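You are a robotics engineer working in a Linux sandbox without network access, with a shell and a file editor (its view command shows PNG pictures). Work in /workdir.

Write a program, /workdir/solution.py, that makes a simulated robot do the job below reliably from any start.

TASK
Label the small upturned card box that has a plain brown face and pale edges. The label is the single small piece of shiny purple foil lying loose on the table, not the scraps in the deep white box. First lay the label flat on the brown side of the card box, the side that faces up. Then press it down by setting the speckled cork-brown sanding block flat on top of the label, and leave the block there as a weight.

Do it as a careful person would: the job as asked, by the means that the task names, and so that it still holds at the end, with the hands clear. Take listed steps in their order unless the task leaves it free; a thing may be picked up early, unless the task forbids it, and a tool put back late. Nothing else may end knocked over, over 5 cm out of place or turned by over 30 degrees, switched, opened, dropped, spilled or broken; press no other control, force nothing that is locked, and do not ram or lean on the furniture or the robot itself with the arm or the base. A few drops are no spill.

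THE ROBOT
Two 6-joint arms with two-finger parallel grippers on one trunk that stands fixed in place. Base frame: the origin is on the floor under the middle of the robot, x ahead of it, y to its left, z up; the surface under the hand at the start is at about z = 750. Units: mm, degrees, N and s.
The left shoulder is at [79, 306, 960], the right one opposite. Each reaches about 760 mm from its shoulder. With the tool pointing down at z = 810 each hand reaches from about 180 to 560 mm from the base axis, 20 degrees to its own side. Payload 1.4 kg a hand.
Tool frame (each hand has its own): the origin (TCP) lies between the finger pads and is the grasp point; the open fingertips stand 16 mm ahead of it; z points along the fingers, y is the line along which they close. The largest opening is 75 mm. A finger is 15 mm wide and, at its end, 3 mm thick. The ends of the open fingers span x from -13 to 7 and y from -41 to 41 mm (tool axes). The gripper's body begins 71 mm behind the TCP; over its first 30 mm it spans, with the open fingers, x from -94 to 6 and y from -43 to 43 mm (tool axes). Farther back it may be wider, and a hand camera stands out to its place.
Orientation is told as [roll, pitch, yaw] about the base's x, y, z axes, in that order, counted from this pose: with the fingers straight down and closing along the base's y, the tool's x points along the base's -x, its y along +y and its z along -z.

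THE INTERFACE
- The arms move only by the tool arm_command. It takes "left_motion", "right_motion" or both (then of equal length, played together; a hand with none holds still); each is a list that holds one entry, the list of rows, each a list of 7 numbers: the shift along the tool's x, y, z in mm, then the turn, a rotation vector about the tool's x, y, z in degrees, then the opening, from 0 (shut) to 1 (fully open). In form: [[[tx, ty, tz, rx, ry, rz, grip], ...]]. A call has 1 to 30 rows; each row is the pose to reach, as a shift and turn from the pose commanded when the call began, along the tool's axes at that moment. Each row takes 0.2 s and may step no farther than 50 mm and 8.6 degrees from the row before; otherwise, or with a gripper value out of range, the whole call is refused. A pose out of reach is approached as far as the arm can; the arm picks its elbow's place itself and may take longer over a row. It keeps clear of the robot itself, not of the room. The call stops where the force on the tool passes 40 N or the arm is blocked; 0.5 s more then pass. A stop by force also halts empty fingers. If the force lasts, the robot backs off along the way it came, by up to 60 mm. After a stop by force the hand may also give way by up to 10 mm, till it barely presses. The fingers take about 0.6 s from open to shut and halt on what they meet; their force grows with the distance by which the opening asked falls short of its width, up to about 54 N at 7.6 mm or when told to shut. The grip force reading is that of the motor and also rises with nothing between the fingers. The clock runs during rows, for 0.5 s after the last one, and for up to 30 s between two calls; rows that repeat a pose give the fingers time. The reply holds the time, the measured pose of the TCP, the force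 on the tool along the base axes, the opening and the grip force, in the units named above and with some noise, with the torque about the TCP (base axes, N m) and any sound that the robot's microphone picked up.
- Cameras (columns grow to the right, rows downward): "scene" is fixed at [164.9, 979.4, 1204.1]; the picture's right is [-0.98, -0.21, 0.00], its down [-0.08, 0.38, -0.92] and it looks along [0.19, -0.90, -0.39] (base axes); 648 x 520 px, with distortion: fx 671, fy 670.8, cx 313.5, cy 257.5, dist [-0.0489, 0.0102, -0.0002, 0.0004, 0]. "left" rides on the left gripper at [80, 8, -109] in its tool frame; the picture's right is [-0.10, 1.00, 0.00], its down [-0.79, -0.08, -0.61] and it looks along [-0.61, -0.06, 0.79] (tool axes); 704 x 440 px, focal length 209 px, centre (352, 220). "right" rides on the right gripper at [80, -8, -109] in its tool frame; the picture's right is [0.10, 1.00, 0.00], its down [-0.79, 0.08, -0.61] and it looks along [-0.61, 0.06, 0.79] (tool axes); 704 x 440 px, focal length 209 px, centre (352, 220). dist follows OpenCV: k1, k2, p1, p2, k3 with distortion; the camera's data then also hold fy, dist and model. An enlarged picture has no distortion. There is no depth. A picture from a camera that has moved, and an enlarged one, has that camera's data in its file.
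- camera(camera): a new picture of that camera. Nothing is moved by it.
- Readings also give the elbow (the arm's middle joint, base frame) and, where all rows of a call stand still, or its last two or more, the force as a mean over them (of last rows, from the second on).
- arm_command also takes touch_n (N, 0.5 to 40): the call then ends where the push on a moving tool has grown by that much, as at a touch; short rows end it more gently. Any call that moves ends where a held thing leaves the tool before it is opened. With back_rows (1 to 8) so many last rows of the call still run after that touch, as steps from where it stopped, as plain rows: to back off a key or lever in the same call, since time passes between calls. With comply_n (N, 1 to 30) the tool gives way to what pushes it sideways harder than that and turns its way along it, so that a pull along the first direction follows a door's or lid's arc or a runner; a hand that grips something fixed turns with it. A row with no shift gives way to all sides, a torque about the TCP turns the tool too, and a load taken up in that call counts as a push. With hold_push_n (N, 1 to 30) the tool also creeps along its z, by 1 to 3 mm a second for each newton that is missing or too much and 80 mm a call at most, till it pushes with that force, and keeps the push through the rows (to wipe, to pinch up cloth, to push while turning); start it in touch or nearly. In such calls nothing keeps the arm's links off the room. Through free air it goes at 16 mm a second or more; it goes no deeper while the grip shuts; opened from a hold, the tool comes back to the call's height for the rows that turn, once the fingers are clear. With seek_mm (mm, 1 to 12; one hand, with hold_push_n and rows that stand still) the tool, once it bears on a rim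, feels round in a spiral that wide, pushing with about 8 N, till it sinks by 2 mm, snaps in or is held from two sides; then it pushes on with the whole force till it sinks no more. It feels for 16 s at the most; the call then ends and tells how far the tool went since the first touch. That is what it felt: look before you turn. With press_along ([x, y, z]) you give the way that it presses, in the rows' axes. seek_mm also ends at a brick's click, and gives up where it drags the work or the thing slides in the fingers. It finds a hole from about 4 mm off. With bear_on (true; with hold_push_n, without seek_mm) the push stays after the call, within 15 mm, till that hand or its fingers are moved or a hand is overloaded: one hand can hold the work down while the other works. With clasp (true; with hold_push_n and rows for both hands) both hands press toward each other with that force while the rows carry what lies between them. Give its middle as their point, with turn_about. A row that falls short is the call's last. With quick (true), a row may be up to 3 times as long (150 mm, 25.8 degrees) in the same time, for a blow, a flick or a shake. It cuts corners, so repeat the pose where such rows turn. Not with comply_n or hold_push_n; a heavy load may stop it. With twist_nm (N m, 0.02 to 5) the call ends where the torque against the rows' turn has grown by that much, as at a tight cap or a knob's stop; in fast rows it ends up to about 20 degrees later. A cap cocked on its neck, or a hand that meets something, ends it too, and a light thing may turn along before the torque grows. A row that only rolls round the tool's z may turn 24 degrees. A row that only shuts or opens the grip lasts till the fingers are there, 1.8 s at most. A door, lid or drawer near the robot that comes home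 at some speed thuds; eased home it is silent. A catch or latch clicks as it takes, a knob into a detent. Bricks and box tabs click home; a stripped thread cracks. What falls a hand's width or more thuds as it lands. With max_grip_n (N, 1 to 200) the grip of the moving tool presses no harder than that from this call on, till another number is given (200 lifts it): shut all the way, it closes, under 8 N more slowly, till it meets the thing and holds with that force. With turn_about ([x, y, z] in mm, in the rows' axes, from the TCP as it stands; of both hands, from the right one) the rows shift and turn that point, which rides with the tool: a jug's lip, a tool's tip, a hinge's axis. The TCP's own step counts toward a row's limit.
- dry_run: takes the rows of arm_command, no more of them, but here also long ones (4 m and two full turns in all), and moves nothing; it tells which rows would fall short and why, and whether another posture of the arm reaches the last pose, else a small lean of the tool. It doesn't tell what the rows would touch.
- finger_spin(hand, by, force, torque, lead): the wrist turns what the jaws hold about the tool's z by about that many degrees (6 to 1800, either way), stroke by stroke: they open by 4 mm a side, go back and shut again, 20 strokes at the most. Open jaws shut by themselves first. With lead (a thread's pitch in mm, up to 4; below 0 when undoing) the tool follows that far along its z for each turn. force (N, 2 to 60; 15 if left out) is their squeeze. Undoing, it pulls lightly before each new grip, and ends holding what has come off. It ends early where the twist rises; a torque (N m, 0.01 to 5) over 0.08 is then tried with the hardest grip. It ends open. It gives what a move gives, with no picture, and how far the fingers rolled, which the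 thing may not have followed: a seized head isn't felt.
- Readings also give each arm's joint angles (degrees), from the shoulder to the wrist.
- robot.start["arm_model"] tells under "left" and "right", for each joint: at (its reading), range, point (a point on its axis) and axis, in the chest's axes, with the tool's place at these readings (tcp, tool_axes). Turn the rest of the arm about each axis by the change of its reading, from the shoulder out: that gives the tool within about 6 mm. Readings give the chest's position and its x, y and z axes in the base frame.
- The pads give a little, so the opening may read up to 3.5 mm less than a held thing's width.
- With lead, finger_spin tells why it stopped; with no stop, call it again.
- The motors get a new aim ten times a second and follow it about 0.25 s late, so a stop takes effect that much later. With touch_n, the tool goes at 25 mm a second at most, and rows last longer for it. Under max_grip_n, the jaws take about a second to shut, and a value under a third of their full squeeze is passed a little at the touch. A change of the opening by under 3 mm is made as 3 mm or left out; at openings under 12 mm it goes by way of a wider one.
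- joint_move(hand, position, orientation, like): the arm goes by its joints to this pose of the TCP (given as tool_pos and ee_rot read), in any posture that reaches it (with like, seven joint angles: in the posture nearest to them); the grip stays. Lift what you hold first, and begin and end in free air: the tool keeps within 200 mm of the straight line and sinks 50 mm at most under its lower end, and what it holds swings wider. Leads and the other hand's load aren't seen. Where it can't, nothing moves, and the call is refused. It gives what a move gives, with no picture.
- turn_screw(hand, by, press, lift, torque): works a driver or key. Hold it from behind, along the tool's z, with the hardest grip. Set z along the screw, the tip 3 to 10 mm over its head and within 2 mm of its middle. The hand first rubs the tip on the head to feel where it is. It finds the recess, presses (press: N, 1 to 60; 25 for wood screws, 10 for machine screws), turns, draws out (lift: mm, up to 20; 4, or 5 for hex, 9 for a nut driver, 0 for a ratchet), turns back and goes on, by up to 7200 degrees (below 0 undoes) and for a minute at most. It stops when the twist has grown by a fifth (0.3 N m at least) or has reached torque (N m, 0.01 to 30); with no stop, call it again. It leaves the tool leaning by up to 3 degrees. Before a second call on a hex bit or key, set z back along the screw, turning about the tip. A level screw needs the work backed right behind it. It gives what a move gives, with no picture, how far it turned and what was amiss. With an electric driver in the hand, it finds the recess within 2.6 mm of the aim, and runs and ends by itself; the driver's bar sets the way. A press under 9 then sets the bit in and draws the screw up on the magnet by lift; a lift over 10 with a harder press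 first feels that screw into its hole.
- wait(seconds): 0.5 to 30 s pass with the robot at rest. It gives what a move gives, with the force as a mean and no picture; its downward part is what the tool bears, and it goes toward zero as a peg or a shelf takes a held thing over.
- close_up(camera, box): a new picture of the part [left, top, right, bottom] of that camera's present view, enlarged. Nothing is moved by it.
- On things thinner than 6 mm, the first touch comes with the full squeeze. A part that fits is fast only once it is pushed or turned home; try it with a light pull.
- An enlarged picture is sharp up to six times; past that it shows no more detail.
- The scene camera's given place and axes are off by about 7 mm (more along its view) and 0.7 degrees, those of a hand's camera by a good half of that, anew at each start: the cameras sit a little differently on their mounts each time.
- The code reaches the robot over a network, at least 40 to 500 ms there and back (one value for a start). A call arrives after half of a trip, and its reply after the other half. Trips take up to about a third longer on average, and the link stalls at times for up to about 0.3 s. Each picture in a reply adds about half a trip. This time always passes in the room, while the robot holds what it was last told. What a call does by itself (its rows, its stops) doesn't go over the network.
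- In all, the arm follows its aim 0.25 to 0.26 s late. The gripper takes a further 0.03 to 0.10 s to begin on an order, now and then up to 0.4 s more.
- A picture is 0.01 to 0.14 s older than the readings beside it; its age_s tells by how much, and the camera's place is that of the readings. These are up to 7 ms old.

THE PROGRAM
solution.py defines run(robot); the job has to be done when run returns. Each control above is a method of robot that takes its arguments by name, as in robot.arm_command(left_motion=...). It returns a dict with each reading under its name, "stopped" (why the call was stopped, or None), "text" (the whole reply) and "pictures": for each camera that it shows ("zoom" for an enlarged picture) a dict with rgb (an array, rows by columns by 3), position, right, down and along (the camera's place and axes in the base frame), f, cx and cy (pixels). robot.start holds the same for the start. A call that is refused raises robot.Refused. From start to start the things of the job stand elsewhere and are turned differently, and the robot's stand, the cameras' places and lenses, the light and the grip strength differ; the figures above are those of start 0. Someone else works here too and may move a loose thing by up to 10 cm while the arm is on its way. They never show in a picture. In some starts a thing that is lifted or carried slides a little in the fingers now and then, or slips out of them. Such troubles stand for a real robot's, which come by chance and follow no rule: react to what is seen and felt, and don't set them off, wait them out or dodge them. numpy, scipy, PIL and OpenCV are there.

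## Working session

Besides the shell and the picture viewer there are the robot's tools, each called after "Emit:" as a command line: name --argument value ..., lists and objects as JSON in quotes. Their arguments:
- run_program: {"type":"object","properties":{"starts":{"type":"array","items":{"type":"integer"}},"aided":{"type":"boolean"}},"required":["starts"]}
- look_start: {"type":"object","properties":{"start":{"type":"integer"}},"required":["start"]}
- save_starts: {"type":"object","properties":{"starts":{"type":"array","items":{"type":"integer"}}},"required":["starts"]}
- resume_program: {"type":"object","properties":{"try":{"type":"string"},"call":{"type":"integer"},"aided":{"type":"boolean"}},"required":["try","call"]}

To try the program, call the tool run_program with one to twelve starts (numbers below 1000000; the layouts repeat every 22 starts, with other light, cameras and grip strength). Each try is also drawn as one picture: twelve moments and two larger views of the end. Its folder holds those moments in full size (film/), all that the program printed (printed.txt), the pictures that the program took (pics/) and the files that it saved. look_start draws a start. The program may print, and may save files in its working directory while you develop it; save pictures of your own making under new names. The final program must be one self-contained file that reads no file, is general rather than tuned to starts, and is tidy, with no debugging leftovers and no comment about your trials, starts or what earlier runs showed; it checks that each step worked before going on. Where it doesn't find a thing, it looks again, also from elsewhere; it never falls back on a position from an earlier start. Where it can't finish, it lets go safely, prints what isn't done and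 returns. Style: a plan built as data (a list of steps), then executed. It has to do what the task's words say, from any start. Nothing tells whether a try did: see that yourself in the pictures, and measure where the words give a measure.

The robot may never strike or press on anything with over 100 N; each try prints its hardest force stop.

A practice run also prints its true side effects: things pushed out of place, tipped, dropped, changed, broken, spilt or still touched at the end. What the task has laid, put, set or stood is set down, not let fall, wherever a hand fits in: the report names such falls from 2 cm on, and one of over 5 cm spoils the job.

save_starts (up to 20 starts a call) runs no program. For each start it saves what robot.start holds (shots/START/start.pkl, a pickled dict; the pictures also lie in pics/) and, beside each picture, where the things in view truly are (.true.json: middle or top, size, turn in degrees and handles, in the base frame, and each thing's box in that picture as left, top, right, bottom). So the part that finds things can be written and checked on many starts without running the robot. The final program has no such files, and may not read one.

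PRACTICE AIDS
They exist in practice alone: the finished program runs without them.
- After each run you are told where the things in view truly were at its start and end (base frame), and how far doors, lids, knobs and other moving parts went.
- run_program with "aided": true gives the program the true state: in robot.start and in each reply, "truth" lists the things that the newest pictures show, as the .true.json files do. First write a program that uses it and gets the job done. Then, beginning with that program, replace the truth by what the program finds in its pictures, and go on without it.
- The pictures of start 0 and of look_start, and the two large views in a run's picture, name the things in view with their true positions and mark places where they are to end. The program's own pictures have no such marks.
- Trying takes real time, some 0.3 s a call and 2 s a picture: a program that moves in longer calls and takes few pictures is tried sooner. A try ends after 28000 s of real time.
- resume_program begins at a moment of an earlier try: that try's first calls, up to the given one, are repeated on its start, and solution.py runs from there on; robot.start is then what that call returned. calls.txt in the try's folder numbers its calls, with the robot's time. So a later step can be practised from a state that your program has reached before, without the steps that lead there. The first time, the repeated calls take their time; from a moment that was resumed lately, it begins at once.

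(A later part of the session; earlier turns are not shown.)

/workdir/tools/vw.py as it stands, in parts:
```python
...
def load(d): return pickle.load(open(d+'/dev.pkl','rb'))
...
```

```bash
cd /workdir && cat src/d_job.py
```

```text
# ---------------------------------------------------------------- handling

LIGHT, FIRM = 4.5, 14.0  # pushes, in N
PINCHES = 3 * [(5.0, 28.0)] + [(8.0, 28.0), (11.0, 31.0), (14.0, 36.0)]  # push and spread, for one attempt each


def rub(arm, opening, offset):
    """Move the fingertips on the label, which lies at this offset. If it follows one alone, that one bears too hard."""
    travel = opening - arm.opening
    arm.grip(*np.linspace(arm.opening, opening, round(abs(travel) / 5) + 1)[1:])
    new_offset = label_offset(arm.look())
    if offset is not None and new_offset is not None:
        arm.ease(np.clip(2 * (new_offset[1] - offset[1]) / travel, -1, 1))


def draw_out(arm, hand, opening):
    """Press firmly where the fingertips rest and part them, so that they draw the foil between them flat."""
    arm.bear_down(hand._replace(xy=arm.position[:2]), FIRM)
    rub(arm, opening, label_offset(arm.look()))


def pinch_label(job, arm, hand):
    """Press both fingertips on the foil and draw them together, so that they hold it by a low ridge."""
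    push, spread = PINCHES[min(job.missed_pinches, len(PINCHES) - 1)]
    spread = max(16.0, spread - max(0.0, 0.9 * LABEL.length - job.sheet.length))  # less if it has a ridge already
    arm.grip(spread)
    arm.bear_down(hand, push)
    arm.calibration.learn_height(arm.linkage.pose(arm.joints)[0][2], hand.z)
    rub(arm, 0.0, offset_in(arm.place, hand.xy))
    job.label_smoothed, job.strokes = False, 0
    job.missed_pinches = job.missed_pinches + 1 if arm.width < SHUT else 0
    if job.missed_pinches:
        arm.grip(spread)
        raise Setback("the fingertips slid over the label")


def spread_label(arm, hand):
    arm.bear_down(hand, LIGHT)
    arm.let_go(6.0, 12.0)
    draw_out(arm, hand, 36.0)


def clasp_block(job, arm, hand):
    arm.move(above(hand), hand.yaw, arm.CREEP)
    if arm.position[2] > hand.z + 6:
        raise Setback("the fingers met something beside the sanding block")
    arm.grip(BLOCK.width + 6, BLOCK.width, BLOCK.width - 12)


def release_block(arm, hand):
    """Let go at the first light touch: a push on the block would squeeze the foil out from under it."""
    arm.touch_lightly(hand)
    arm.let_go(OPEN)


Grasp = namedtuple("Grasp", "hold hover half_width take release measure")

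GRASPS = {
    LABEL: Grasp(Hold((0.0, 0.0), 90.0, 1.0), 20.0, 52.0, pinch_label, spread_label, label_hold),
    BLOCK: Grasp(Hold((4.0, 0.0), 0.0, 10.0), 34.0, 74.0, clasp_block, release_block, block_hold),
}
Way = namedtuple("Way", "cost yaw pitch")

PITCHES = np.arange(0.0, 25.0, 3.0)
EASY_PITCH = 12.0
HAND_MIDDLE, HAND_LENGTH = 37.0, 105.0  # the hand at the height of the box, ahead of tips that are on the table
PARKING = {"left": (260.0, 340.0, 975.0), "right": (260.0, -330.0, 975.0)}
VANTAGE_POINTS = {"left": [(330.0, 230.0), (310.0, 420.0), (300.0, 60.0), (410.0, 300.0), (230.0, 250.0)],
                  "right": [(240.0, -120.0), (330.0, -240.0), (320.0, -80.0)]}
VANTAGE_Z = 950.0
MOST_SHIFT = 140.0  # a sighting farther from a thing's known place counts only once it has been missed there
FLAT = 0.85  # openness from which the label needs no more smoothing
MOST_STROKES = 6


class Job:
    """The two arms, what is known of the three things, and the moves that the steps are made of."""

    def __init__(self, robot):
        self.left, self.right = Arm(robot, "left"), Arm(robot, "right")
        self.places = {}
        self.origins = []  # places from which things were taken
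        self.parked = set()
        self.sheet = None  # the label as it was last seen lying
        self.label_smoothed, self.strokes, self.missed_pinches = False, 0, 0
        for arm in (self.right, self.left):
            self.note(View(arm, robot.start["pictures"][arm.side]))

    # looking

    def note(self, view):
        """Take in what a picture shows; tell the places of the things in it that are not held."""
        arm, seen, known = view.arm, {}, self.places.get
        if arm.load is not None:
            self.check_load(view)
            view.hide(arm.load, held_place(arm.place, arm.hold))
        held = (self.left.load, self.right.load)
        stacked = BLOCK not in held and known(BOX) and find_block_on(view, known(BOX), known(BLOCK))
        if stacked:
            view.hide(BLOCK, stacked)
        seen[BOX] = find_solid(view, BOX, known(BOX))
        if BLOCK not in held:
            seen[BLOCK] = stacked or find_solid(view, BLOCK, known(BLOCK))
        sheet = LABEL not in held and find_label(view, seen[BOX] or known(BOX), known(LABEL))
        if sheet:
            seen[LABEL], self.sheet = sheet.place, sheet
        elif stacked and self.is_on_box(LABEL):
            seen[LABEL] = foil_beside(view, stacked)
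        seen = {thing: place for thing, place in seen.items()
                if place and distance(place.xy, known(thing, place).xy) < MOST_SHIFT}
        for thing in filter(self.is_on_box, (LABEL, BLOCK)):
            self.places[thing] = carried(known(thing), known(BOX), seen.get(BOX, known(BOX)))
        self.places.update(seen)
        return seen

    def check_load(self, view):
        arm, thing = view.arm, view.arm.load
        hold = GRASPS[thing].measure(view)
        if hold is None:
            self.places[thing] = held_place(arm.place, arm.hold)._replace(z=TABLE_Z)  # the first place to look
            arm.let_go(OPEN)
            raise Setback(f"the {thing.name} is not in the hand")
        arm.hold = hold

    def look(self, arm):
        return self.note(arm.look())

    def use(self, arm):
        """Get the other hand out of the way."""
        self.park(self.right if arm is self.left else self.left)
        self.parked.discard(arm)
        return arm

    def park(self, arm):
        if arm not in self.parked:
            x, y, z = PARKING[arm.side]
            arm.travel([*arm.position[:2], z], arm.yaw)
            arm.travel([x, y, z], 0.0, upright=True)
            self.parked.add(arm)

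    def survey(self, arm, xy):
        """Look over the table from high up."""
        self.use(arm).travel([*xy, VANTAGE_Z], arm.heading(np.array(xy)), upright=True)
        view = arm.look()
        self.note(view)
        return view

    def locate(self, thing):
        """The thing's last known place; if there is none, both hands search the table."""
        for arm in (self.left, self.right):
            for xy in VANTAGE_POINTS[arm.side]:
                if thing not in self.places:
                    self.survey(arm, xy)
        if thing not in self.places:
            raise Setback(f"the {thing.name} is nowhere to be seen")
        return self.places[thing]

    def viewpoints(self, arm, thing, yaw):
        """Where to hold the hand to see a thing, best first. A block in the hand hides what is right below it."""
        place = self.locate(thing)
        offsets = [(25.0, -110.0), (25.0, 110.0), (110.0, 0.0)] if arm.load is BLOCK else [(25.0, 0.0), (70.0, 0.0)]
        yaws = [arm.heading(place.xy)] if yaw is None else [yaw, arm.heading(place.xy)]
        z = max(TRAVEL_Z, place.z + thing.height + 70)
        points = [moved(Place(place.xy, yaw, z), offset) for yaw in yaws for offset in offsets]
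        return [point for point in points if arm.reaches(above(point), point.yaw)] or points

    def inspect(self, arm, thing, yaw=None):
        """Measure a thing's place from near by. If it is not there, search for it and try again."""
        for _ in range(3):
            place = self.locate(thing)
            for point in self.viewpoints(arm, thing, yaw)[:2]:
                self.use(arm).travel(above(point), point.yaw, upright=True)
                seen = self.look(arm).get(thing)
                if seen:
                    break
            if seen is None:
                del self.places[thing]
            elif distance(seen.xy, place.xy) < 45:
                return seen
        raise Setback(f"the {thing.name} is not where it seemed to be")

    # reaching

    def way_to(self, arm, thing, place, hold, pitches=PITCHES):
        """The yaw and pitch that suit the hand best for a thing at a place, or None if it cannot get there."""
        grasp, heading, box, ways = GRASPS[thing], arm.heading(place.xy), self.places.get(BOX), []
        first = hand_place(place, hold, heading).yaw
        for yaw in (first, first + 180):
            hand = hand_place(place, hold, yaw)
            body = rectangle(moved(hand, (HAND_MIDDLE, 0.0)), HAND_LENGTH, 2 * grasp.half_width)
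            if box and place.z < BOX_TOP and gap(body[:, :2], rectangle(box, BOX.length, BOX.width)[:, :2]) < 0:
                continue
            for pitch in pitches:
                if all(arm.reaches(above(hand, height), yaw, pitch) for height in (grasp.hover, -10.0)):
                    ways.append(Way(pitch + abs(wrap(yaw - heading + 15)) / 100, yaw, pitch))
                    break
        return min(ways, default=None)

    def way_to_pick(self, arm, thing):
        """The block stays level only if the hand keeps its pitch, so that has to do for the way to the label too."""
        hold = GRASPS[thing].hold
        onward = thing is BLOCK and arm is self.left and self.is_on_box(LABEL) \
            and self.way_to(arm, thing, self.places[LABEL], hold)
        return self.way_to(arm, thing, self.places[thing], hold, PITCHES[PITCHES >= (onward.pitch if onward else 0)])

    def yaw_to_put(self, arm, place):
        """How to turn the hand for a place. If it cannot get there with its present hold, it gives that hold up."""
        thing = arm.load
        way = self.way_to(arm, thing, place, arm.hold, [arm.pitch, *(PITCHES if thing is LABEL else ())])
        if way is None:
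            self.put_aside(arm)
            raise Setback(f"the {arm.side} hand cannot bring the {thing.name} to {np.round(place.xy)}")
        arm.pitch = way.pitch
        return way.yaw

    def hover_over(self, arm, thing):
        """Bring the open hand to rest just over a thing, by sight; tell where the thing lies."""
        grasp, place = GRASPS[thing], self.inspect(arm, thing)
        way = self.way_to_pick(arm, thing)
        if way is None:
            raise Setback(f"the {arm.side} hand cannot get at the {thing.name}")
        hand = hand_place(place, grasp.hold, way.yaw)
        arm.pitch = way.pitch
        arm.travel(above(hand, grasp.hover), hand.yaw)
        for _ in range(4):
            arm.settle(above(hand, grasp.hover), hand.yaw, arm.CARRY)
            seen = self.look(arm).get(thing)
            if seen is None or distance(seen.xy, place.xy) > 25 or abs(wrap(seen.yaw - place.yaw, 180)) > 20:
                raise Setback(f"the {thing.name} has gone from under the hand")
            hand = hand_place(seen, grasp.hold, hand.yaw)
            if distance(hand.xy, arm.position[:2]) < 4.5 and abs(wrap(hand.yaw - arm.yaw)) < 4:
                return seen
        raise Setback(f"the hand does not come to rest over the {thing.name}")

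    def pick(self, arm, thing):
        """Take a thing from where it lies, lift it and see that it is held."""
        grasp, place = GRASPS[thing], self.hover_over(arm, thing)
        grasp.take(self, arm, hand_place(place, grasp.hold, arm.yaw))
        arm.load, arm.hold = thing, grasp.hold._replace(below=arm.position[2] - place.z)
        self.origins.append(self.places.pop(thing))
        arm.move(above(arm.place, 20.0), pace=arm.CREEP)
        arm.rise()
        self.look(arm)

    def put(self, arm, place, yaw):
        """Lower the held thing until it rests at a place, let go and lift the hand away."""
        thing, hand, before = arm.load, hand_place(place, arm.hold, yaw), dict(self.places)
        if distance(arm.position[:2], hand.xy) > 60:
            arm.travel(above(hand), hand.yaw)
        arm.settle(above(hand, 30.0), hand.yaw)
        for other, seen in self.look(arm).items():
            if other is BOX and place.z == BOX_TOP and distance(seen.xy, before[BOX].xy) > 12:
                raise Setback("the card box has been moved")
        GRASPS[thing].release(arm, hand_place(place, arm.hold, yaw))
        self.places[thing] = place
        self.withdraw(arm, thing)

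    def stroke_label(self, arm, edge):
        """Draw the label flat along an edge (1, -1), or else slide it to the middle of the box."""
        label = self.hover_over(arm, LABEL)
        hand = moved(hand_place(label, GRASPS[LABEL].hold, arm.yaw), (edge * (self.sheet.width / 2 - 11), 0.0))
        arm.grip(np.clip(self.sheet.length - 28, 14.0, 34.0))
        arm.bear_down(hand, LIGHT)
        if edge:
            draw_out(arm, hand, arm.opening + 20)
        else:
            goal = hand._replace(xy=hand.xy + 1.3 * (self.places[BOX].xy - label.xy))
            arm.move(above(goal, -arm.depth_for(goal, LIGHT)), hand.yaw, arm.CREEP)
        self.withdraw(arm, LABEL)
        self.inspect(arm, LABEL, hand.yaw)

    def withdraw(self, arm, thing):
        arm.move(above(arm.place, thing.height + 8), pace=arm.CREEP)
        arm.rise()
        arm.grip(OPEN)

    def free_places(self, arm, reachers, views, count=20, cell=5.0):
        """Places for the held thing, on bare cloth among the known things and near these arms; the best first."""
        grid = table_grid(cell)
        bare = sum(view.sample(np.where(view.cloth, 1, -1) * ~view.hidden, grid, TABLE_Z) for view in views) > 0.5
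        room = cell * cv2.distanceTransform(grown(shrunk(grown(bare, 1), 2), 1).astype(np.uint8), cv2.DIST_L2, 5)
        known = np.array([place.xy for place in (*self.origins, *self.places.values())])
        on_table = ((grid > known.min(axis=0) - 25) & (grid < known.max(axis=0) + 25)).all(axis=-1)
        far = np.max([np.linalg.norm(grid - other.linkage.foot, axis=-1) for other in reachers], axis=0)
        merit = np.where(on_table & (room > arm.load.length / 2 + 10),
                         np.minimum(room, 90.0) - 0.5 * np.maximum(far - 420, 0), -np.inf)
        for _ in range(count):
            index = np.unravel_index(merit.argmax(), merit.shape)
            if merit[index] == -np.inf:
                return
            yield Place(grid[index], np.mean([other.heading(grid[index]) for other in reachers]) + arm.hold.turn,
                        TABLE_Z)
            merit[np.linalg.norm(grid - grid[index], axis=-1) < 20] = -np.inf

    def put_aside(self, arm, *others):
        """Set what a hand holds on the table, where the other arms reach it too, or else back where it came from."""
        thing, views = arm.load, []
        if thing is None:
            return
        for xy in VANTAGE_POINTS[arm.side]:
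            views.append(self.survey(arm, xy))
            for place in self.free_places(arm, (arm, *others), views):
                way = self.way_to(arm, thing, place, arm.hold, [arm.pitch])
                if way and all(self.way_to(other, thing, place, GRASPS[thing].hold, [0.0, EASY_PITCH])
                               for other in others):
                    return self.put(arm, place, way.yaw)
        way = self.way_to(arm, thing, self.origins[-1], arm.hold, [arm.pitch])
        self.put(arm, self.origins[-1], way.yaw if way else arm.yaw)

    def regain(self, arm):
        """After a setback: lift the hand and see what it still holds."""
        if arm.load is not None:
            self.check_load(arm.look())
        arm.rise()
        if arm.load is None and arm.opening < OPEN:
            arm.grip(OPEN)

    # what has been achieved

    def is_on_box(self, thing):
        return BOX in self.places and thing in self.places and self.places[thing].z == BOX_TOP

    def box_is_free(self):
        return BOX in self.places and not self.is_on_box(BLOCK)

    def is_at_hand(self, thing):
        """Whether both hands are free and the left one is well placed to take the thing."""
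        if thing not in self.places or self.left.load or self.right.load:
            return False
        left, right = (self.way_to_pick(arm, thing) for arm in (self.left, self.right))
        return bool(left) and left.pitch <= max(EASY_PITCH, right.pitch if right else np.inf)

    def label_is_laid(self):
        return self.is_on_box(LABEL) and self.label_smoothed and lies_on(self.places[BOX], self.places[LABEL].xy, 26.0)

    def block_is_set(self):
        """Whether the block stands well within the box's rim and covers the label."""
        if not (self.label_is_laid() and self.is_on_box(BLOCK)):
            return False
        box, block, label = (self.places[thing] for thing in (BOX, BLOCK, LABEL))
        return lies_on(box, block.xy, 20.0) and bool((np.abs(offset_in(block, label.xy)) < [20.0, 12.0]).all())


# ---------------------------------------------------------------- the steps

def find_box(job):
    job.inspect(job.left, BOX)


def free_box(job):
    """A block that has come to stand amiss on the box is lifted off again."""
    if job.is_on_box(BLOCK):
        job.pick(job.left, BLOCK)


def bring_near(job, thing):
    """If a thing lies too far off for the left hand, the right one sets it down between the two."""
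    job.put_aside(job.left)
    if job.right.load is None:
        xy = job.locate(thing).xy
        if job.is_at_hand(thing):
            return
        arm = min(job.left, job.right, key=lambda arm: distance(arm.linkage.foot, xy))
        shift = distance(job.inspect(arm, thing).xy, xy)
        if job.is_at_hand(thing) and (arm is job.left or shift > 30):  # the two hands' sightings differ a little
            return
        job.pick(job.right, thing)
    job.put_aside(job.right, job.left)
    job.inspect(job.right, thing)


def pick_up(job, thing):
    job.pick(job.left, thing)


def lay_label(job):
    arm = job.left
    yaw = job.yaw_to_put(arm, job.locate(BOX)._replace(z=BOX_TOP))
    face = job.inspect(arm, BOX, yaw)._replace(z=BOX_TOP)
    job.put(arm, face, job.yaw_to_put(arm, face))
    job.inspect(arm, LABEL, arm.yaw)


def smooth_label(job):
    """Draw out what is left of the ridge at either edge of the label, and keep it in the middle of the box."""
    job.put_aside(job.left)
    for _ in range(2 * MOST_STROKES):
        if distance(job.locate(LABEL).xy, job.locate(BOX).xy) > 14:
            job.stroke_label(job.left, 0)
        elif job.sheet.openness < FLAT and job.strokes < MOST_STROKES:
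            job.strokes += 1
            job.stroke_label(job.left, 1 if job.strokes % 2 else -1)
    job.label_smoothed = True


def weigh_down(job):
    arm = job.left
    label = job.inspect(arm, LABEL, job.yaw_to_put(arm, job.places[LABEL]))
    if not job.label_is_laid():
        raise Setback("the label no longer lies in the middle of the box")
    job.put(arm, label, job.yaw_to_put(arm, label))
    job.inspect(arm, BLOCK, arm.yaw)


def clear_hands(job):
    job.park(job.left)
    job.park(job.right)


Step = namedtuple("Step", "name action arguments achieved")

PLAN = [
    Step("find the card box", find_box, (), lambda job: BOX in job.places),
    Step("have its brown face free", free_box, (), Job.box_is_free),
    Step("bring the label within reach", bring_near, (LABEL,),
         lambda job: job.box_is_free() and job.is_at_hand(LABEL)),
    Step("pick up the label", pick_up, (LABEL,), lambda job: job.left.load is LABEL),
    Step("lay the label on the box", lay_label, (), lambda job: job.box_is_free() and job.is_on_box(LABEL)),
    Step("smooth the label out", smooth_label, (), lambda job: job.box_is_free() and job.label_is_laid()),
    Step("bring the block within reach", bring_near, (BLOCK,),
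         lambda job: job.box_is_free() and job.label_is_laid() and job.is_at_hand(BLOCK)),
    Step("pick up the block", pick_up, (BLOCK,), lambda job: job.label_is_laid() and job.left.load is BLOCK),
    Step("set the block on the label", weigh_down, (), Job.block_is_set),
    Step("take the hands clear", clear_hands, (), lambda job: job.block_is_set() and len(job.parked) == 2),
]
MOST_SETBACKS = 12


def succeeds(robot, name, action, *arguments):
    try:
        action(*arguments)
        return True
    except (Setback, robot.Refused) as trouble:
        print(f"{name}: {trouble}")
        return False


def carry_out(step, job):
    step.action(job, *step.arguments)
    if not step.achieved(job):
        raise Setback("the check afterwards failed")


def run(robot):
    job, index, setbacks = Job(robot), 0, 0
    arms = (job.left, job.right)
    while index < len(PLAN) and setbacks <= MOST_SETBACKS:
        if not succeeds(robot, PLAN[index].name, carry_out, PLAN[index], job):
            setbacks += 1
            for arm in arms:
                succeeds(robot, "recover", job.regain, arm)
        index = max((i + 1 for i, step in enumerate(PLAN) if step.achieved(job)), default=0)
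    if index == len(PLAN):
        print("Done: the label lies on the box, under the sanding block.")
        return
    for arm in arms:
        succeeds(robot, "put down what is held", job.put_aside, arm)
        succeeds(robot, "take the hand clear", job.park, arm)
    print("Not done:", "; ".join(step.name for step in PLAN[index:]))
```

```bash
cd /workdir && ls runs | tail -12 && cat tools/dev.py && cat tools/sum.sh
```

```text
043_start47
043_start49
043_start50
043_start51
043_start53
043_start54
044_start35
044_start45
044_start46
044_start50
044_start51
044_start52


# ================= DEV WRAPPER =================
import pickle, time, traceback
np.set_printoptions(precision=1, suppress=True, linewidth=220, sign=' ')
_L = open('dev.txt', 'w'); _LOG = []; _VIEWS = []; _S = dict(truth={}, t=0, n=0)
def _p(*a):
    print('%3d %5.1f' % (_S['n'], _S['t']), *a, file=_L, flush=True)
def _lyaw(t):
    c = np.array(t['own_corners']); return bearing((c[2] - c[1] + c[3] - c[0])[:2])
def _truth(o):
    for t in o.get('truth') or []:
        if t['name'] == 'offcut of foil' and t['centre'][2] > 900 and t['centre'][0] > 380 and t['centre'][1] < -100: continue
        for k, th in (('offcut of foil', LABEL), ('upturned card box', BOX), ('sanding block', BLOCK)):
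            if t['name'] == k: _S['truth'][th] = t
def _tr(th):
    t = _S['truth'].get(th)
    if not t: return ''
    if th is LABEL:
        c = t.get('own_corners') or t.get('corners') or []
        c = np.array(c); y = bearing((c[2] - c[1] + c[3] - c[0])[:2])
        return 'foil%s L%.0f/%.0f W%.0f/%.0f y%.0f z%s o%.2f' % ([int(q) for q in t['centre']], distance(c[0,:2],c[3,:2]), distance(c[1,:2],c[2,:2]), distance(c[0,:2],c[1,:2]), distance(c[2,:2],c[3,:2]), y, [int(q) for q in c[:,2] - c[:,2].min()], t.get('lies_open'))
    return '%s%s y%s ft%s' % (th.name[:4], t['centre'], t.get('yaw'), t.get('foot_top_z'))
class _Robot:
    def __init__(s, r): s.r = r; s.start = r.start; s.Refused = r.Refused; _truth(r.start); _LOG.append(dict(r.start))
    def __getattr__(s, n):
        def f(**k):
            o = getattr(s.r, n)(**k); _S['n'] += 1; _S['t'] = o.get('t', _S['t']); _truth(o); _S['last'] = o
            _LOG.append({**o, 'call': (n, k)}); return o
        return f
def _wrap(cls, name, after):
    f = getattr(cls, name) if not isinstance(cls, dict) else cls[name]
    def g(*a, **k):
        r = f(*a, **k); after(r, *a, **k); return r
    if isinstance(cls, dict): cls[name] = g
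    else: setattr(cls, name, g)
def _F(a): return np.array(_S['last'][a.side + '_ft_force'])
_wrap(Arm, 'move', lambda r, a, p, yaw=None, pace=36, **o: _p(a.side[0], 'move' + (' TOUCH %s ' % r + str(_S['last']['stopped'])[:150] + _tr(LABEL) if o else ''), np.array(p, float), 'y%.0f p%.0f v%d' % (a.yaw, a.pitch, pace), 'err', a.position - p, 'dy%.1f' % (0 if yaw is None else wrap(a.yaw - yaw)), 'F', _F(a), 'w%.1f' % a.width, _tr(a.load) if a.load else ''))
_fl = Arm._fly
def _fly(a, p, y, v):
    _mv = a.move; box = []
    def mv(*x, **k):
        r = _mv(*x, **k); box.append((r, a.aim.copy())); return r
    a.move = mv
    try: _fl(a, p, y, v)
    finally: del a.move
    ang = np.linalg.norm(rotation_vector(a.pose()[1] @ a.pose(box[0][0])[1].T))
    if not np.allclose(box[0][1], a.aim): _p('#### RESYNC', a.position, np.array(p), 'ang%.1f' % ang)
    elif ang > 1.2: _p('   ang%.1f' % ang)
Arm._fly = _fly
_wrap(Arm, 'grip', lambda r, a, *o: _p(a.side[0], 'grip', o[-1], 'w', a.width, 'F', _F(a)[2], a.position, _tr(LABEL), _tr(BLOCK)))
_wrap(Calibration, 'learn_height', lambda r, c, a, b: _p('   learn_height', c.bias))
_wrap(Arm, '_play', lambda r, a, aims, o: len(aims) == 1 and _p('    step z%.1f' % a.position[2], 'F', _F(a), _tr(BLOCK), _tr(LABEL)[:20]))
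_wrap(Job, 'withdraw', lambda r, j, a, t: _p('####   withdrawn', _tr(t)))
def _note(r, job, view):
    a = view.arm; c = a.calibration; s = ''
    for th, pl in r.items():
        t = _S['truth'].get(th)
        s += ' %s' % th.name[:4] + (str(np.r_[pl.xy - t['centre'][:2], wrap(pl.yaw - (_lyaw(t) if th is LABEL else t['yaw']) - (90 if th is BOX else 0), 180)]) if t else '@' + str(np.r_[pl.xy, pl.yaw])) + ('^' if pl.z > 760 else '')
    _p(a.side[0], 'LOOK', s, 'len%.0f o%.2f' % (job.sheet.length, job.sheet.openness) if LABEL in r else '', '| b', c.bias, 'sd', np.sqrt(np.diag(c.spread)), 'tw%.1f' % c.twist, 'm', c.mount - c.nominal_mount, len(c.mount_shifts), ('hold %s %.1f' % (np.array(a.hold.offset), a.hold.below)) if a.hold else '')
_wrap(Job, 'note', _note)
_vi = View.__init__
def _vinit(v, arm, pic):
    import copy
    c = arm.calibration
    _VIEWS.append(dict(n=_S['n'], side=arm.side, pic=pic, joints=arm.joints.copy(), width=arm.width, pitch=arm.pitch, load=arm.load and arm.load.name, hold=arm.hold and tuple(arm.hold), white=arm.white,
                       cal={k: copy.deepcopy(x) for k, x in c.__dict__.items() if k != 'sightings'}, truth={k.name: x for k, x in _S['truth'].items()},
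                       places={k.name: tuple(x) for k, x in _S['job'].places.items()} if 'job' in _S else {}))
    _vi(v, arm, pic)
View.__init__ = _vinit
_ji = Job.__init__
def _jinit(j, r):
    _ji(j, r); _S['job'] = j
Job.__init__ = _jinit
def _step(s):
    def act(job, *a):
        _p('=====', s.name)
        try:
            s.action(job, *a)
            if s.name[:3] in ('pic', 'lay', 'set', 'smo'): _p('####', s.name[:4], _tr(LABEL), _tr(BLOCK) if s.name[:3] == 'set' else '')
        except Exception as e:
            _p('####!!!!!', s.name, repr(e), _tr(LABEL)); raise
    return s._replace(action=act)
PLAN[:] = [_step(s) for s in PLAN]
_run = run
def run(robot):
    try: _run(_Robot(robot))
    except Exception: traceback.print_exc(); _p(traceback.format_exc())
    finally:
        _p('#### END', 't%.0f' % _S['t'], _tr(LABEL), _tr(BOX), _tr(BLOCK))
        pickle.dump(dict(start={k: v for k, v in _LOG[0].items()}, views=_VIEWS, log=[{k: v for k, v in o.items() if k != 'pictures'} for o in _LOG]), open('dev.pkl', 'wb'))
_rub = rub
def rub(arm, opening, offset):
    def C(): return np.array(_S['truth'][LABEL]['own_corners'], float)
    r0, A, o0 = arm.roll, arm.pose()[1], arm.opening; c = A[:2, 1]; h0 = arm.position; f = _F(arm)[2] if 'left_ft_force' in _S['last'] else 0
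    try: a = np.sort(C()[:, :2] @ c)
    except Exception: return _rub(arm, opening, offset)
    _rub(arm, opening, offset); b = np.sort(C()[:, :2] @ c); h = (arm.position - h0)[:2] @ c
    _p('#### RUB %.0f>%.0f roll %.1f>%.1f true share %.1f gain %.0f hand %.0f' % (o0, opening, r0, arm.roll, 2 * ((b - a).mean() - h) / (opening - o0), (b - a)[2:].mean() - (b - a)[:2].mean(), h), re.sub(r' z\[.*?\]', '', _tr(LABEL)))
import re
for d in "$@"; do echo "--- $d"; grep -E "####|Trace|Error" $d/dev.txt | sed -E 's/^ *[0-9]+ +[0-9.]+ #+//' ; done
```

```bash
cd /workdir && for s in 50 45; do echo == $s; grep -n -B9 -A6 "gone from under" runs/044_start$s/dev.txt | cut -c1-210; done
```

```text
== 50
171-159 266.8 l move [ 333.1  165.9  975. ] y-107 p0 v36 err [ 1.4  2.2  1.4] dy0.1 F [ 0.4  0.9 -2.6] w74.8 
172-160 272.6 l move [ 260.  340.  975.] y-0 p0 v36 err [-0.9 -0.7  0.2] dy-0.0 F [ 2.5 -1.2  0.2] w74.8 
173-161 275.6 r move [ 369.6 -128.8  864. ] y29 p0 v36 err [ 0.8  0.1 -1.3] dy-0.0 F [-3.  -2.2 -0.5] w75.1 
174-162 275.6 r LOOK  card[-5.9  5.5  1. ] sand[-2.1  1.4  0.7] labe[-1.1  2.8  1. ]^ len51 o0.67 | b [-1.6 -1.1  1.6] sd [ 0.3  0.4  1.4] tw0.9 m [ 2.  -1.7 -5.4] 2 
175-163 277.1 r move [ 375.6 -117.   864. ] y30 p0 v36 err [ 0.1  0.4 -0.3] dy-0.2 F [-3.8 -2.1 -0.6] w75.1 
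176-164 277.1 r LOOK  card[-2.9  6.   0.6] sand[-2.3  1.2  0.4] labe[-1.3  2.6  2.3]^ len51 o0.69 | b [-1.7 -1.1  1.8] sd [ 0.3  0.4  1.3] tw0.9 m [ 2.  -1.7 -5.4] 3 
177-165 280.2 r move [ 349.7 -129.1  864. ] y-10 p0 v36 err [ 0.1  0.4  0.1] dy0.3 F [ 4.   2.4 -0.1] w75.1 
178-166 282.0 r move [ 349.7 -129.1  794. ] y-11 p0 v22 err [-0.7 -0.6 -1. ] dy-0.1 F [-0.7  1.2  1.6] w75.1 
179-167 282.0 r LOOK  sand[ 0.  -0.1 -0.1]  | b [-1.7 -1.2  3.1] sd [ 0.4  0.5  1.2] tw0.9 m [ 2.  -1.7 -5.4] 4 
180:167 282.0 ####!!!!! bring the block within reach Setback('the sanding block has gone from under the hand') foil[344, 196, 821] L51/52 W48/48 y-12 z[1, 1, 6, 0] o0.85
181-168 284.3 r move [ 349.1 -130.   864. ] y-11 p0 v22 err [ 0.1 -0.6 -0.7] dy-0.2 F [ 1.4  0.3 -1.7] w75.1 
182-168 284.3 ===== pick up the block
183-169 286.4 r move [ 349.3 -130.6  975. ] y-11 p0 v36 err [-0.1 -0.1  0.2] dy-0.2 F [-3.2 -0.9 -2.1] w75.1 
184-170 289.3 r move [ 260. -330.  975.] y-0 p0 v36 err [-1.1 -1.8 -0.2] dy-0.0 F [ 2.9  2.3  1.1] w75.1 
185-171 293.6 l move [353.1 -37.8 864. ] y-52 p0 v36 err [ 0.4 -0.2  0.7] dy-0.0 F [-4.   5.6 -1.4] w74.8 
186-172 293.6 l LOOK  sand[-2.7 -6.8 -2.7]  | b [-1.9 -0.4  0.3] sd [ 0.5  0.5  1.1] tw-0.6 m [ 2.4  0.3 -2. ] 12 
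== 45
165-153 244.1 l move [ 361.9  168.8  975. ] y3 p0 v36 err [-0.3 -0.  -0.7] dy-0.1 F [-1.7  1.7 -0.5] w74.9 
166-154 246.8 l move [ 260.  340.  975.] y0 p0 v36 err [-2.8  0.7  0.4] dy0.0 F [ 2.1 -0.7  0.8] w74.9 
167-155 249.9 r move [ 414.5 -176.5  864. ] y19 p0 v36 err [-1.6  0.2 -2.2] dy0.0 F [-9.3 -2.5 -1.5] w74.9 
168-156 249.9 r LOOK  card[14.1 -6.1 -3.4] sand[-3.1 -4.3 -1.5]  | b [-3.2 -2.2  4.3] sd [ 0.3  0.4  1.3] tw0.2 m [-6.2  0.8  2.9] 1 
169-157 251.7 r move [ 415.2 -163.3  864. ] y21 p0 v36 err [-0.6  0.6  0.5] dy0.4 F [-6.8 -2.9 -1.6] w74.9 
170-158 251.7 r LOOK  card[ 6.2 -3.3 -2.3] sand[-4.7 -5.2 -1.5] labe[  6.3 -17.2  -3.3]^ len58 o0.72 | b [-3.6 -1.6  5.2] sd [ 0.3  0.4  1.1] tw0.2 m [-6.2  0.8  2.9] 1 
171-159 257.6 r move [ 388.7 -169.5  864. ] y-67 p0 v36 err [-0.  -0.4  0.8] dy-0.1 F [ 3.2  0.   0.4] w74.9 
172-160 259.5 r move [ 388.7 -169.5  794. ] y-66 p0 v22 err [-1.5  0.3 -0.2] dy0.3 F [-0.6  0.6  1.2] w74.9 
173-161 259.5 r LOOK  sand[-1.6 -1.9 -2.7]  | b [-3.4 -1.6  4.5] sd [ 0.4  0.5  1.1] tw0.2 m [-6.3  0.8  3. ] 2 
174:161 259.5 ####!!!!! bring the block within reach Setback('the sanding block has gone from under the hand') foil[339, 169, 821] L58/57 W48/48 y93 z[1, 0, 6, 0] o0.94
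175-162 262.2 r move [ 386.9 -170.2  864. ] y-66 p0 v22 err [-1.8  2.4  1.7] dy0.1 F [-0.7  0.3 -2.1] w74.9 
176-162 262.2 ===== bring the block within reach
177-163 267.9 r move [ 346.3 -173.8  864. ] y24 p0 v36 err [ 0.8 -0.4 -0.2] dy0.1 F [ 2.4  0.7  0.1] w74.9 
178-164 267.9 r LOOK  card[ 9.9 -2.  -2.9] sand[-3.6 -4.5 -2.4] labe[  7.8 -14.5  -3.2]^ len59 o0.75 | b [-2.9 -2.1  5.4] sd [ 0.3  0.4  1.1] tw-0.4 m [-6.3  0.8  3. ] 3 
179-165 269.8 r move [ 344.3 -176.5  864. ] y24 p0 v36 err [-1.   0.   0.6] dy0.3 F [ 0.5 -0.5  2.2] w74.9 
180-166 269.8 r LOOK  card[10.1 -1.9 -2.7] sand[-3.5 -4.9 -2.4] labe[  7.9 -13.2  -3.7]^ len60 o0.75 | b [-2.8 -2.2  5.9] sd [ 0.3  0.4  1.1] tw-0.4 m [-6.3  0.8  3. ] 4 
```

```bash
cd /workdir && python3 - <<'E'
import pickle, numpy as np
for s,ns in ((50,(162,164,167)),(45,(156,158,161,164))):
    d=pickle.load(open(f'runs/044_start{s}/dev.pkl','rb'))
    for v in d['views']:
        if v['n'] in ns: print(s,v['n'],v['truth']['sanding block']['centre'],v['truth']['sanding block']['yaw'], v['places'].get('sanding block'))
E
```

```text
50 162 [356.0, -131.0, 765.0] -11.0 (array([ 347.71352546, -140.87409702]), np.float64(166.76147529972295), 750.0)
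50 164 [356.0, -131.0, 765.0] -11.0 (array([ 353.91616667, -129.56552167]), np.float64(169.6862362063476), 750.0)
50 167 [337.0, -58.0, 765.0] -9.0 (array([ 353.6604995 , -129.80340874]), np.float64(169.36195539237144), 750.0)
45 156 [395.0, -168.0, 765.0] 115.0 (array([ 390.93278239, -184.76979875]), np.float64(113.72347911955507), 750.0)
45 158 [395.0, -168.0, 765.0] 115.0 (array([ 391.91348825, -172.31904555]), np.float64(113.53444375611691), 750.0)
45 161 [325.0, -182.0, 765.0] 116.0 (array([ 390.26238847, -173.15308973]), np.float64(113.48237949516223), 750.0)
45 164 [325.0, -182.0, 765.0] 116.0 (array([ 323.42502524, -183.87960662]), np.float64(113.33273457056029), 750.0)
```

```bash
cd /workdir && grep -n -B12 -A32 "slid over" runs/044_start51/dev.txt | cut -c1-230; cat tools/pinches.py
```

```text
8-  4   7.4 ===== pick up the label
9-  5   9.7 l move [ 348.4  196.3  864. ] y-20 p0 v36 err [-0.4 -0.8 -0.3] dy-0.1 F [ 0.9  0.8 -0.1] w75.0 
10-  6   9.7 l LOOK  card[ 1.1 -2.5 -0.5] sand[ 2.5 -9.9 -1.7] labe[-0.7 -3.5 -1.5] len70 o1.02 | b [-2.   0.2  2.5] sd [ 0.5  0.4  1.3] tw-0.1 m [ 2.3  3.2 -2.9] 2 
11-  7  12.9 l move [ 324.3  201.5  864. ] y-65 p0 v36 err [ 0.9 -0.3  0.1] dy-0.0 F [ 3.8 -0.6 -0.1] w75.0 
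12-  8  15.2 l move [ 324.3  201.5  771. ] y-65 p0 v22 err [-1.4 -0.4 -0.8] dy-0.2 F [ 1.3 -0.1  1.9] w75.0 
13-  9  15.2 l LOOK  labe[-1.8 -4.4  0.5] len70 o0.93 | b [-2.   0.2  2.5] sd [ 0.5  0.4  1.3] tw-0.1 m [ 2.3  3.2 -3. ] 3 
14- 10  17.4 l grip 28.0 w 28.4 F 1.6 [ 320.5  202.3  768.5] foil[325, 205, 754] L66/68 W48/48 y27 z[7, 0, 2, 6] o1.00 sand[433.0, 61.0, 765.0] y-20.0 ft[750.0, 780.0]
15- 11  19.5 l move [ 323.2  200.6  747. ] y-63 p0 v5 err [-1.5  1.3  6.3] dy-0.2 F [-3.8  1.2  8.2] w28.4 
16- 11  19.5    learn_height [-1.9  0.2  0.2]
17- 12  27.1 l grip 0.0 w 0.0 F 8.9 [ 322.9  202.4  751.1] foil[326, 205, 754] L46/42 W44/46 y29 z[0, 2, 4, 2] o0.73 sand[433.0, 61.0, 765.0] y-20.0 ft[750.0, 780.0]
18- 13  27.1 #### RUB 28>0 roll -0.6>-0.7 true share -0.1 gain -22 hand 0 foil[326, 205, 754] L46/42 W44/46 y29 o0.73
19- 14  28.9 l grip 28.0 w 28.0 F 0.8 [ 321.8  203.6  752.4] foil[323, 205, 753] L50/49 W45/47 y32 z[1, 1, 0, 3] o0.79 sand[433.0, 61.0, 765.0] y-20.0 ft[750.0, 780.0]
20: 14  28.9 ####!!!!! pick up the label Setback('the fingertips slid over the label') foil[323, 205, 753] L50/49 W45/47 y32 z[1, 1, 0, 3] o0.79
21- 15  31.2 l move [ 321.8  203.6  864. ] y-62 p0 v22 err [ 0.3  0.8  0.5] dy0.0 F [-0.2  0.1 -2.3] w28.0 
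22- 16  32.6 l grip 75.0 w 75.0 F 0.4 [ 323.9  203.   866.7] foil[323, 205, 754] L48/47 W45/45 y34 z[1, 0, 3, 2] o0.79 sand[433.0, 61.0, 765.0] y-20.0 ft[750.0, 780.0]
23- 16  32.6 ===== pick up the label
24- 17  35.4 l move [ 346.6  191.8  864. ] y-21 p0 v36 err [-0.8  0.5 -1. ] dy-0.3 F [-2.4  0.5  1.1] w75.0 
25- 18  35.4 l LOOK  card[ 1.2 -0.9 -0.2] sand[ 2.9 -7.1 -1.3] labe[ 1.7 -0.3 -0.8] len52 o0.72 | b [-1.6  0.2  1.9] sd [ 0.5  0.4  1.3] tw-0.2 m [ 2.3  3.2 -3. ] 3 
26- 19  38.2 l move [ 324.7  204.7  864. ] y-57 p0 v36 err [ 0.6 -0.8  0.4] dy-0.1 F [ 2.8 -0.6  0.3] w75.0 
27- 20  40.4 l move [ 324.7  204.7  771. ] y-57 p0 v22 err [-0.5 -0.6 -1.1] dy0.0 F [-0.5  0.8  1.2] w75.0 
28- 21  40.4 l LOOK  labe[ 1.1 -4.1 -3.7] len52 o0.67 | b [-1.6  0.2  1.9] sd [ 0.5  0.4  1.3] tw-0.2 m [ 2.3  3.2 -2.9] 4 
29- 22  43.1 l grip 19.07624130249023 w 19.2 F 1.2 [ 323.3  205.   769. ] foil[323, 205, 754] L48/47 W45/45 y34 z[1, 0, 3, 2] o0.79 sand[433.0, 61.0, 765.0] y-20.0 ft[750.0, 780.0]
30- 23  45.3 l move [ 324.1  200.9  747. ] y-60 p0 v5 err [-1.4  2.8  5.7] dy0.0 F [-0.3  1.2  6.6] w19.2 
31- 23  45.3    learn_height [-1.5  0.2  0.2]
32- 24  52.0 l grip 0.0 w 1.8 F 8.1 [ 324.7  204.8  751.1] foil[326, 206, 754] L33/35 W47/40 y22 z[1, 1, 0, 7] o0.50 sand[433.0, 61.0, 765.0] y-20.0 ft[750.0, 780.0]
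33- 25  52.0 #### RUB 19>0 roll -0.7>-0.8 true share -0.1 gain -15 hand 1 foil[326, 206, 754] L33/35 W47/40 y22 o0.50
34- 26  54.1 l move [ 323.8  204.1  771.2] y-60 p0 v5 err [ 0.9  0.4  0.3] dy0.0 F [ 0.1 -1.3 -2.5] w1.8 foil[326, 204, 773] L36/34 W47/41 y23 z[0, 3, 0, 5] o0.53
35- 27  56.3 l move [ 324.8  204.6  865.2] y-60 p0 v22 err [ 0.1  1.2  0.7] dy-0.0 F [ 0.2 -0.6 -2.4] w1.8 foil[326, 205, 867] L36/34 W47/41 y23 z[0, 3, 0, 5] o0.52
36- 28  56.3 l LOOK  card[ 1.5 -1.7 -0.4]  | b [-1.5  0.1 -0.9] sd [ 0.5  0.5  0.6] tw-0.2 m [ 2.3  3.2 -2.9] 4 hold [-1.4  0.9] 1.2
37- 28  56.3 #### pick foil[326, 205, 867] L36/34 W47/41 y23 z[0, 3, 0, 5] o0.52 
38- 28  56.3 ===== lay the label on the box
39- 29  58.7 l move [ 308.8  270.1  889. ] y-76 p0 v22 err [ 0.1  0.7  1.2] dy-0.1 F [ 3.1 -0.6  0.8] w1.8 foil[309, 268, 891] L37/34 W47/39 y7 z[0, 4, 1, 4] o0.50
40- 30  58.7 l LOOK  card[ 0.9  0.7 -0.5]  | b [-1.5  0.1 -1.8] sd [ 0.5  0.5  0.5] tw-0.2 m [ 2.3  3.2 -2.9] 4 hold [-1.6  1.3] 1.2
41- 31  61.3 l move [ 301.1  294.8  850.2] y-75 p0 v10 err [-0.7  1.1 -0.8] dy0.1 F [ 0.2  0.5  0.7] w1.8 foil[301, 292, 851] L36/34 W47/40 y8 z[0, 4, 0, 3] o0.50
42- 32  61.3 l LOOK  card[ 0.3  1.7 -0.6]  | b [-1.6 -0.  -2.1] sd [ 0.6  0.5  0.4] tw-0.2 m [ 2.3  3.2 -2.9] 4 hold [-1.8  1.1] 1.2
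43- 33  64.5 l move [ 301.3  294.6  816.2] y-76 p0 v5 err [-1.4  0.5  2.9] dy-0.2 F [-0.7  0.3  5.4] w1.8 foil[300, 292, 823] L34/33 W48/39 y5 z[0, 1, 0, 6] o0.51
44- 34  65.7 l move [ 299.9  295.1  813.7] y-75 p0 v5 err [ 0.2  0.9  4.7] dy0.4 F [ 0.4 -1.6 10.8] w1.8 foil[300, 292, 823] L34/33 W48/38 y6 z[0, 1, 0, 6] o0.50
45- 35  67.3 l grip 12.0 w 11.6 F 1.2 [ 298.6  295.9  819.6] foil[301, 293, 823] L37/36 W46/39 y6 z[0, 3, 1, 6] o0.54 sand[433.0, 61.0, 765.0] y-20.0 ft[750.0, 780.0]
46- 36  68.6 l move [ 298.6  295.9  810.7] y-75 p0 v5 err [ 0.2  0.7  7.6] dy0.1 F [ 0.9 -1.  12.9] w11.6 
47- 37  70.2 l move [ 298.8  296.6  808.2] y-75 p0 v5 err [ 0.2  0.3  9.9] dy0.1 F [-0.9 -2.3 15.4] w11.4 
48- 39  77.6 l grip 36.0 w 36.2 F 2.5 [ 298.2  296.8  820. ] foil[308, 297, 823] L37/35 W45/38 y10 z[0, 4, 1, 6] o0.56 sand[433.0, 61.0, 765.0] y-20.0 ft[750.0, 780.0]
49- 40  77.6 #### RUB 12>36 roll -0.8>-0.4 true share 0.7 gain -0 hand -1 foil[308, 297, 823] L37/35 W45/38 y10 o0.56
50- 41  79.8 l move [ 297.   296.5  833.9] y-76 p0 v5 err [-0.2  0.8  1.2] dy0.0 F [-0.5 -0.8 -1.7] w36.2 
51- 42  81.0 l move [ 296.8  297.3  864. ] y-76 p0 v22 err [-0.4  0.1  1.1] dy0.0 F [-0.6 -0.1 -1.5] w36.2 
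52- 43  82.3 l grip 75.0 w 75.0 F -2.5 [ 296.5  297.4  865.5] foil[308, 297, 823] L37/35 W46/39 y9 z[0, 4, 1, 6] o0.58 sand[433.0, 61.0, 765.0] y-20.0 ft[750.0, 780.0]
import re,sys,glob,numpy as np
for d in sys.argv[1:]:
    try: T=open(d+'/dev.txt').read().split('\n')
    except Exception: continue
    for i,l in enumerate(T):
        if ' grip 0.0 ' not in l: continue
        j=max(k for k in range(i) if ' grip ' in T[k]); mv=[k for k in range(j,i) if ' move ' in T[k]]
        if not mv: continue
        f=lambda s:np.array(re.search(r'foil\[(\d+), (-?\d+)',s).groups(),float)
        yaw=float(re.search(r' y(-?\d+) p',T[mv[-1]])[1]); e=np.array(re.search(r'err \[([^\]]*)\]',T[mv[-1]])[1].split(),float)
        pos=np.array(re.search(r'\[([^\]]*)\] foil',l)[1].split(),float); goal=np.array(re.search(r'move \[([^\]]*)\]',T[mv[-1]])[1].split(),float)+e
        c=np.array([-np.sin(np.radians(yaw)),np.cos(np.radians(yaw))])
        w=float(re.search(r' w ([\d.-]+)',l)[1]); o=re.search(r' o([\d.]+)',l)[1]; L=re.search(r'L(\d+/\d+)',l)[1]
        lk=max(k for k in range(i) if 'LOOK' in T[k]); b=re.search(r'b (\[[^\]]*\])',T[lk])[1]
        hd=np.degrees(np.arctan2(pos[1]-300,pos[0]-60))
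        print('%-12s %s rel%4.0f sp%4.1f pr%4.1f w%4.1f shift%5.1f hand%5.1f L%s o%s b%s %s'%(d[5:],l[:3],(yaw-hd+180)%360-180,float(re.search(r'grip ([\d.]+)',T[j])[1]),e[2],w,(f(l)-f(T[j]))@c,(pos-goal)[:2]@c,L,o,b,'MISS' if w<0.4 else ''))
```

```bash
cd /workdir && python3 tools/pinches.py runs/03[6-9]_* runs/04[0-4]_* | cut -c1-130
```

```text
036_start30   14 rel -46 sp15.0 pr-2.2 w 1.6 shift -4.2 hand  0.0 L41/41 o0.65 b[ 1.3  3.5  4. ] 
036_start35   14 rel -13 sp15.0 pr 1.5 w 0.8 shift  1.8 hand  0.5 L27/50 o0.75 b[-2.1 -2.5  0.8] 
036_start35   29 rel   7 sp15.0 pr-2.5 w 0.0 shift -0.6 hand -1.1 L45/55 o0.93 b[-2.2 -2.8 -1.9] MISS
036_start35   43 rel  24 sp15.0 pr-2.1 w 1.1 shift  1.3 hand -0.3 L42/40 o0.74 b[-2.2 -3.  -2.2] 
036_start48   14 rel -12 sp15.0 pr-1.6 w 1.5 shift  0.9 hand  1.1 L48/36 o0.71 b[ 2.5 -0.1  2.9] 
036_start56   14 rel -13 sp15.0 pr 0.8 w 1.3 shift  2.2 hand -0.2 L38/48 o0.72 b[ 0.1 -1.7  1.5] 
037_start40   13 rel -43 sp28.0 pr 6.9 w 1.6 shift  3.2 hand  1.8 L47/37 o0.66 b[-0.5 -2.6  0.2] 
037_start41   13 rel -38 sp28.0 pr 7.2 w 1.5 shift  3.2 hand  2.8 L46/44 o0.68 b[-1.4 -3.5 -0.8] 
037_start42   12 rel -62 sp28.0 pr 5.1 w 1.3 shift  3.2 hand  2.0 L46/40 o0.67 b[-1.8  3.1 -0.7] 
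037_start43   12 rel -37 sp28.0 pr 5.4 w 1.4 shift -0.5 hand  0.4 L47/40 o0.68 b[ 0.5  1.1  1.1] 
037_start45   12 rel  -8 sp28.0 pr 9.1 w 1.4 shift  0.0 hand  0.2 L42/45 o0.66 b[-0.9  0.1  0.5] 
037_start46   12 rel -36 sp28.0 pr 6.5 w 1.5 shift -1.8 hand  0.9 L29/38 o0.55 b[ 0.4  1.4  3. ] 
037_start52   12 rel -45 sp28.0 pr 5.8 w 0.0 shift 15.2 hand  0.2 L66/66 o1.00 b[ 1.7  4.4  1.3] MISS
037_start52   23 rel -44 sp27.0 pr 7.3 w 0.0 shift 14.4 hand  1.5 L66/66 o1.00 b[ 1.8  4.4  1.1] MISS
037_start52   35 rel -45 sp28.0 pr13.2 w 0.0 shift  8.1 hand -0.8 L44/55 o0.93 b[ 1.7  4.3  1.3] MISS
037_start52   50 rel -46 sp31.0 pr16.1 w 1.5 shift  0.4 hand -2.4 L37/41 o0.55 b[ 1.6  4.5  1.5] 
037_start57   14 rel -10 sp28.0 pr 8.9 w 0.0 shift  2.6 hand -2.5 L47/44 o0.77 b[-1.7 -1.6  1.9] MISS
037_start57   25 rel -20 sp27.0 pr 7.5 w 1.4 shift  4.9 hand -1.0 L45/46 o0.75 b[-1.9 -2.  -1.6] 
038_start34   12 rel -14 sp28.0 pr 7.6 w 0.8 shift  1.8 hand -0.7 L38/42 o0.72 b[ 1.  -2.3  1.6] 
038_start43   12 rel -37 sp28.0 pr 5.1 w 1.4 shift  0.5 hand  0.7 L42/37 o0.67 b[ 0.5  1.   1. ] 
038_start45   12 rel  -9 sp28.0 pr 8.8 w 1.4 shift  0.0 hand -0.4 L42/40 o0.68 b[-0.9  0.1 -0. ] 
038_start47   14 rel -40 sp28.0 pr 7.6 w 1.7 shift  1.7 hand  0.3 L45/42 o0.76 b[-2.6  0.4  0.4] 
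038_start55   12 rel -24 sp28.0 pr 6.4 w 1.4 shift  3.6 hand  0.1 L50/51 o0.83 b[-0.4 -1.5  1.1] 
038_start59   15 rel -33 sp28.0 pr 5.0 w 1.7 shift  2.8 hand  0.3 L36/48 o0.68 b[-0.1  1.5 -2.2] 
038_start60   12 rel -27 sp28.0 pr 7.1 w 1.4 shift  1.3 hand  0.7 L31/39 o0.64 b[ 0.3 -5.  -1.2] 
038_start61   12 rel  -9 sp28.0 pr 7.1 w 1.7 shift -1.5 hand -1.3 L56/21 o0.66 b[-1.3  2.8  1.3] 
039_start38   12 rel -26 sp28.0 pr 7.2 w 1.4 shift  4.0 hand  0.6 L37/38 o0.68 b[-0.4 -5.5 -1.4] 
039_start45   12 rel  -9 sp28.0 pr 9.3 w 1.9 shift -1.3 hand -0.6 L41/38 o0.65 b[-0.9  0.1  0.7] 
039_start46   12 rel -36 sp28.0 pr 7.1 w 0.0 shift  4.9 hand -1.3 L64/60 o0.99 b[ 0.4  1.4  3.3] MISS
039_start46   23 rel -40 sp27.0 pr 7.2 w 1.1 shift  6.4 hand -0.7 L64/48 o0.86 b[ 0.9  1.6  1.2] 
039_start46   49 rel -47 sp28.0 pr 6.3 w 1.3 shift  4.3 hand  0.2 L48/32 o0.61 b[ 0.9  1.6 -0.3] 
039_start47   12 rel -40 sp28.0 pr 7.3 w 1.7 shift  2.9 hand  1.2 L40/33 o0.66 b[-2.6  0.3  0.3] 
039_start56   12 rel -14 sp28.0 pr 7.7 w 0.0 shift 14.8 hand  0.6 L69/65 o1.00 b[ 0.2 -1.7  1.6] MISS
039_start56   25 rel -15 sp27.0 pr 7.5 w 0.0 shift 14.8 hand  0.5 L68/68 o1.00 b[ 0.1 -2.1 -0.6] MISS
039_start56   38 rel -19 sp28.0 pr11.1 w 0.0 shift 11.2 hand -1.7 L68/67 o1.00 b[ 0.1 -2.2 -0.7] MISS
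039_start56   49 rel -25 sp31.0 pr14.1 w 1.5 shift  2.5 hand  1.5 L47/34 o0.60 b[ 0.2 -2.4 -0.5] 
039_start57   12 rel -10 sp28.0 pr 8.7 w 1.4 shift  0.4 hand -1.4 L48/40 o0.71 b[-1.8 -1.6  1.9] 
041_start34   13 rel -14 sp28.0 pr 7.6 w 1.4 shift  0.9 hand -0.4 L49/31 o0.63 b[ 0.9 -2.2  1.6] 
041_start45   13 rel  -9 sp28.0 pr 8.8 w 0.0 shift -4.0 hand  1.6 L66/55 o0.94 b[-0.9  0.2 -0.1] MISS
041_start45   28 rel   0 sp28.0 pr 6.4 w 1.7 shift -1.2 hand  0.0 L45/31 o0.64 b[-1.  -0.5 -3.4] 
041_start46   13 rel -36 sp28.0 pr 6.7 w 1.3 shift  1.4 hand  1.7 L40/47 o0.71 b[ 0.5  1.4  3.1] 
041_start47   13 rel -39 sp28.0 pr 7.3 w 1.4 shift  4.3 hand  2.6 L46/33 o0.62 b[-2.6  0.5  0.4] 
041_start52   13 rel -44 sp28.0 pr 5.9 w 0.0 shift  9.4 hand -0.2 L63/61 o1.00 b[ 1.6  4.5  1.6] MISS
041_start52   29 rel -46 sp28.0 pr 6.6 w 1.6 shift  2.2 hand  0.5 L35/37 o0.61 b[ 1.7  4.4  1.8] 
041_start56   13 rel -13 sp28.0 pr 7.4 w 1.4 shift  2.2 hand -0.0 L36/39 o0.64 b[ 0.2 -1.8  1.4] 
044_start35   12 rel -14 sp28.0 pr 7.6 w 1.0 shift  3.6 hand -1.5 L47/54 o0.83 b[-2.  -2.5  1.3] 
044_start45   12 rel  -9 sp28.0 pr10.0 w 1.7 shift -0.9 hand  1.2 L48/38 o0.66 b[-1.2  0.  -0.1] 
044_start46   12 rel -36 sp28.0 pr 7.6 w 1.5 shift -0.9 hand  0.1 L38/38 o0.65 b[ 0.2  1.4  4.3] 
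044_start50   12 rel -24 sp28.0 pr 8.6 w 1.4 shift  1.8 hand  1.7 L46/42 o0.72 b[-3.2 -1.   1. ] 
044_start51   12 rel -43 sp28.0 pr 6.3 w 0.0 shift  0.9 hand  1.3 L46/42 o0.73 b[-2.   0.2  2.5] MISS
044_start51   24 rel -40 sp19.1 pr 5.7 w 1.8 shift  3.1 hand  2.3 L33/35 o0.50 b[-1.6  0.2  1.9] 
044_start52   12 rel -44 sp28.0 pr 6.3 w 1.3 shift -0.7 hand  1.1 L39/41 o0.69 b[ 1.6  4.5  2.2] 
```

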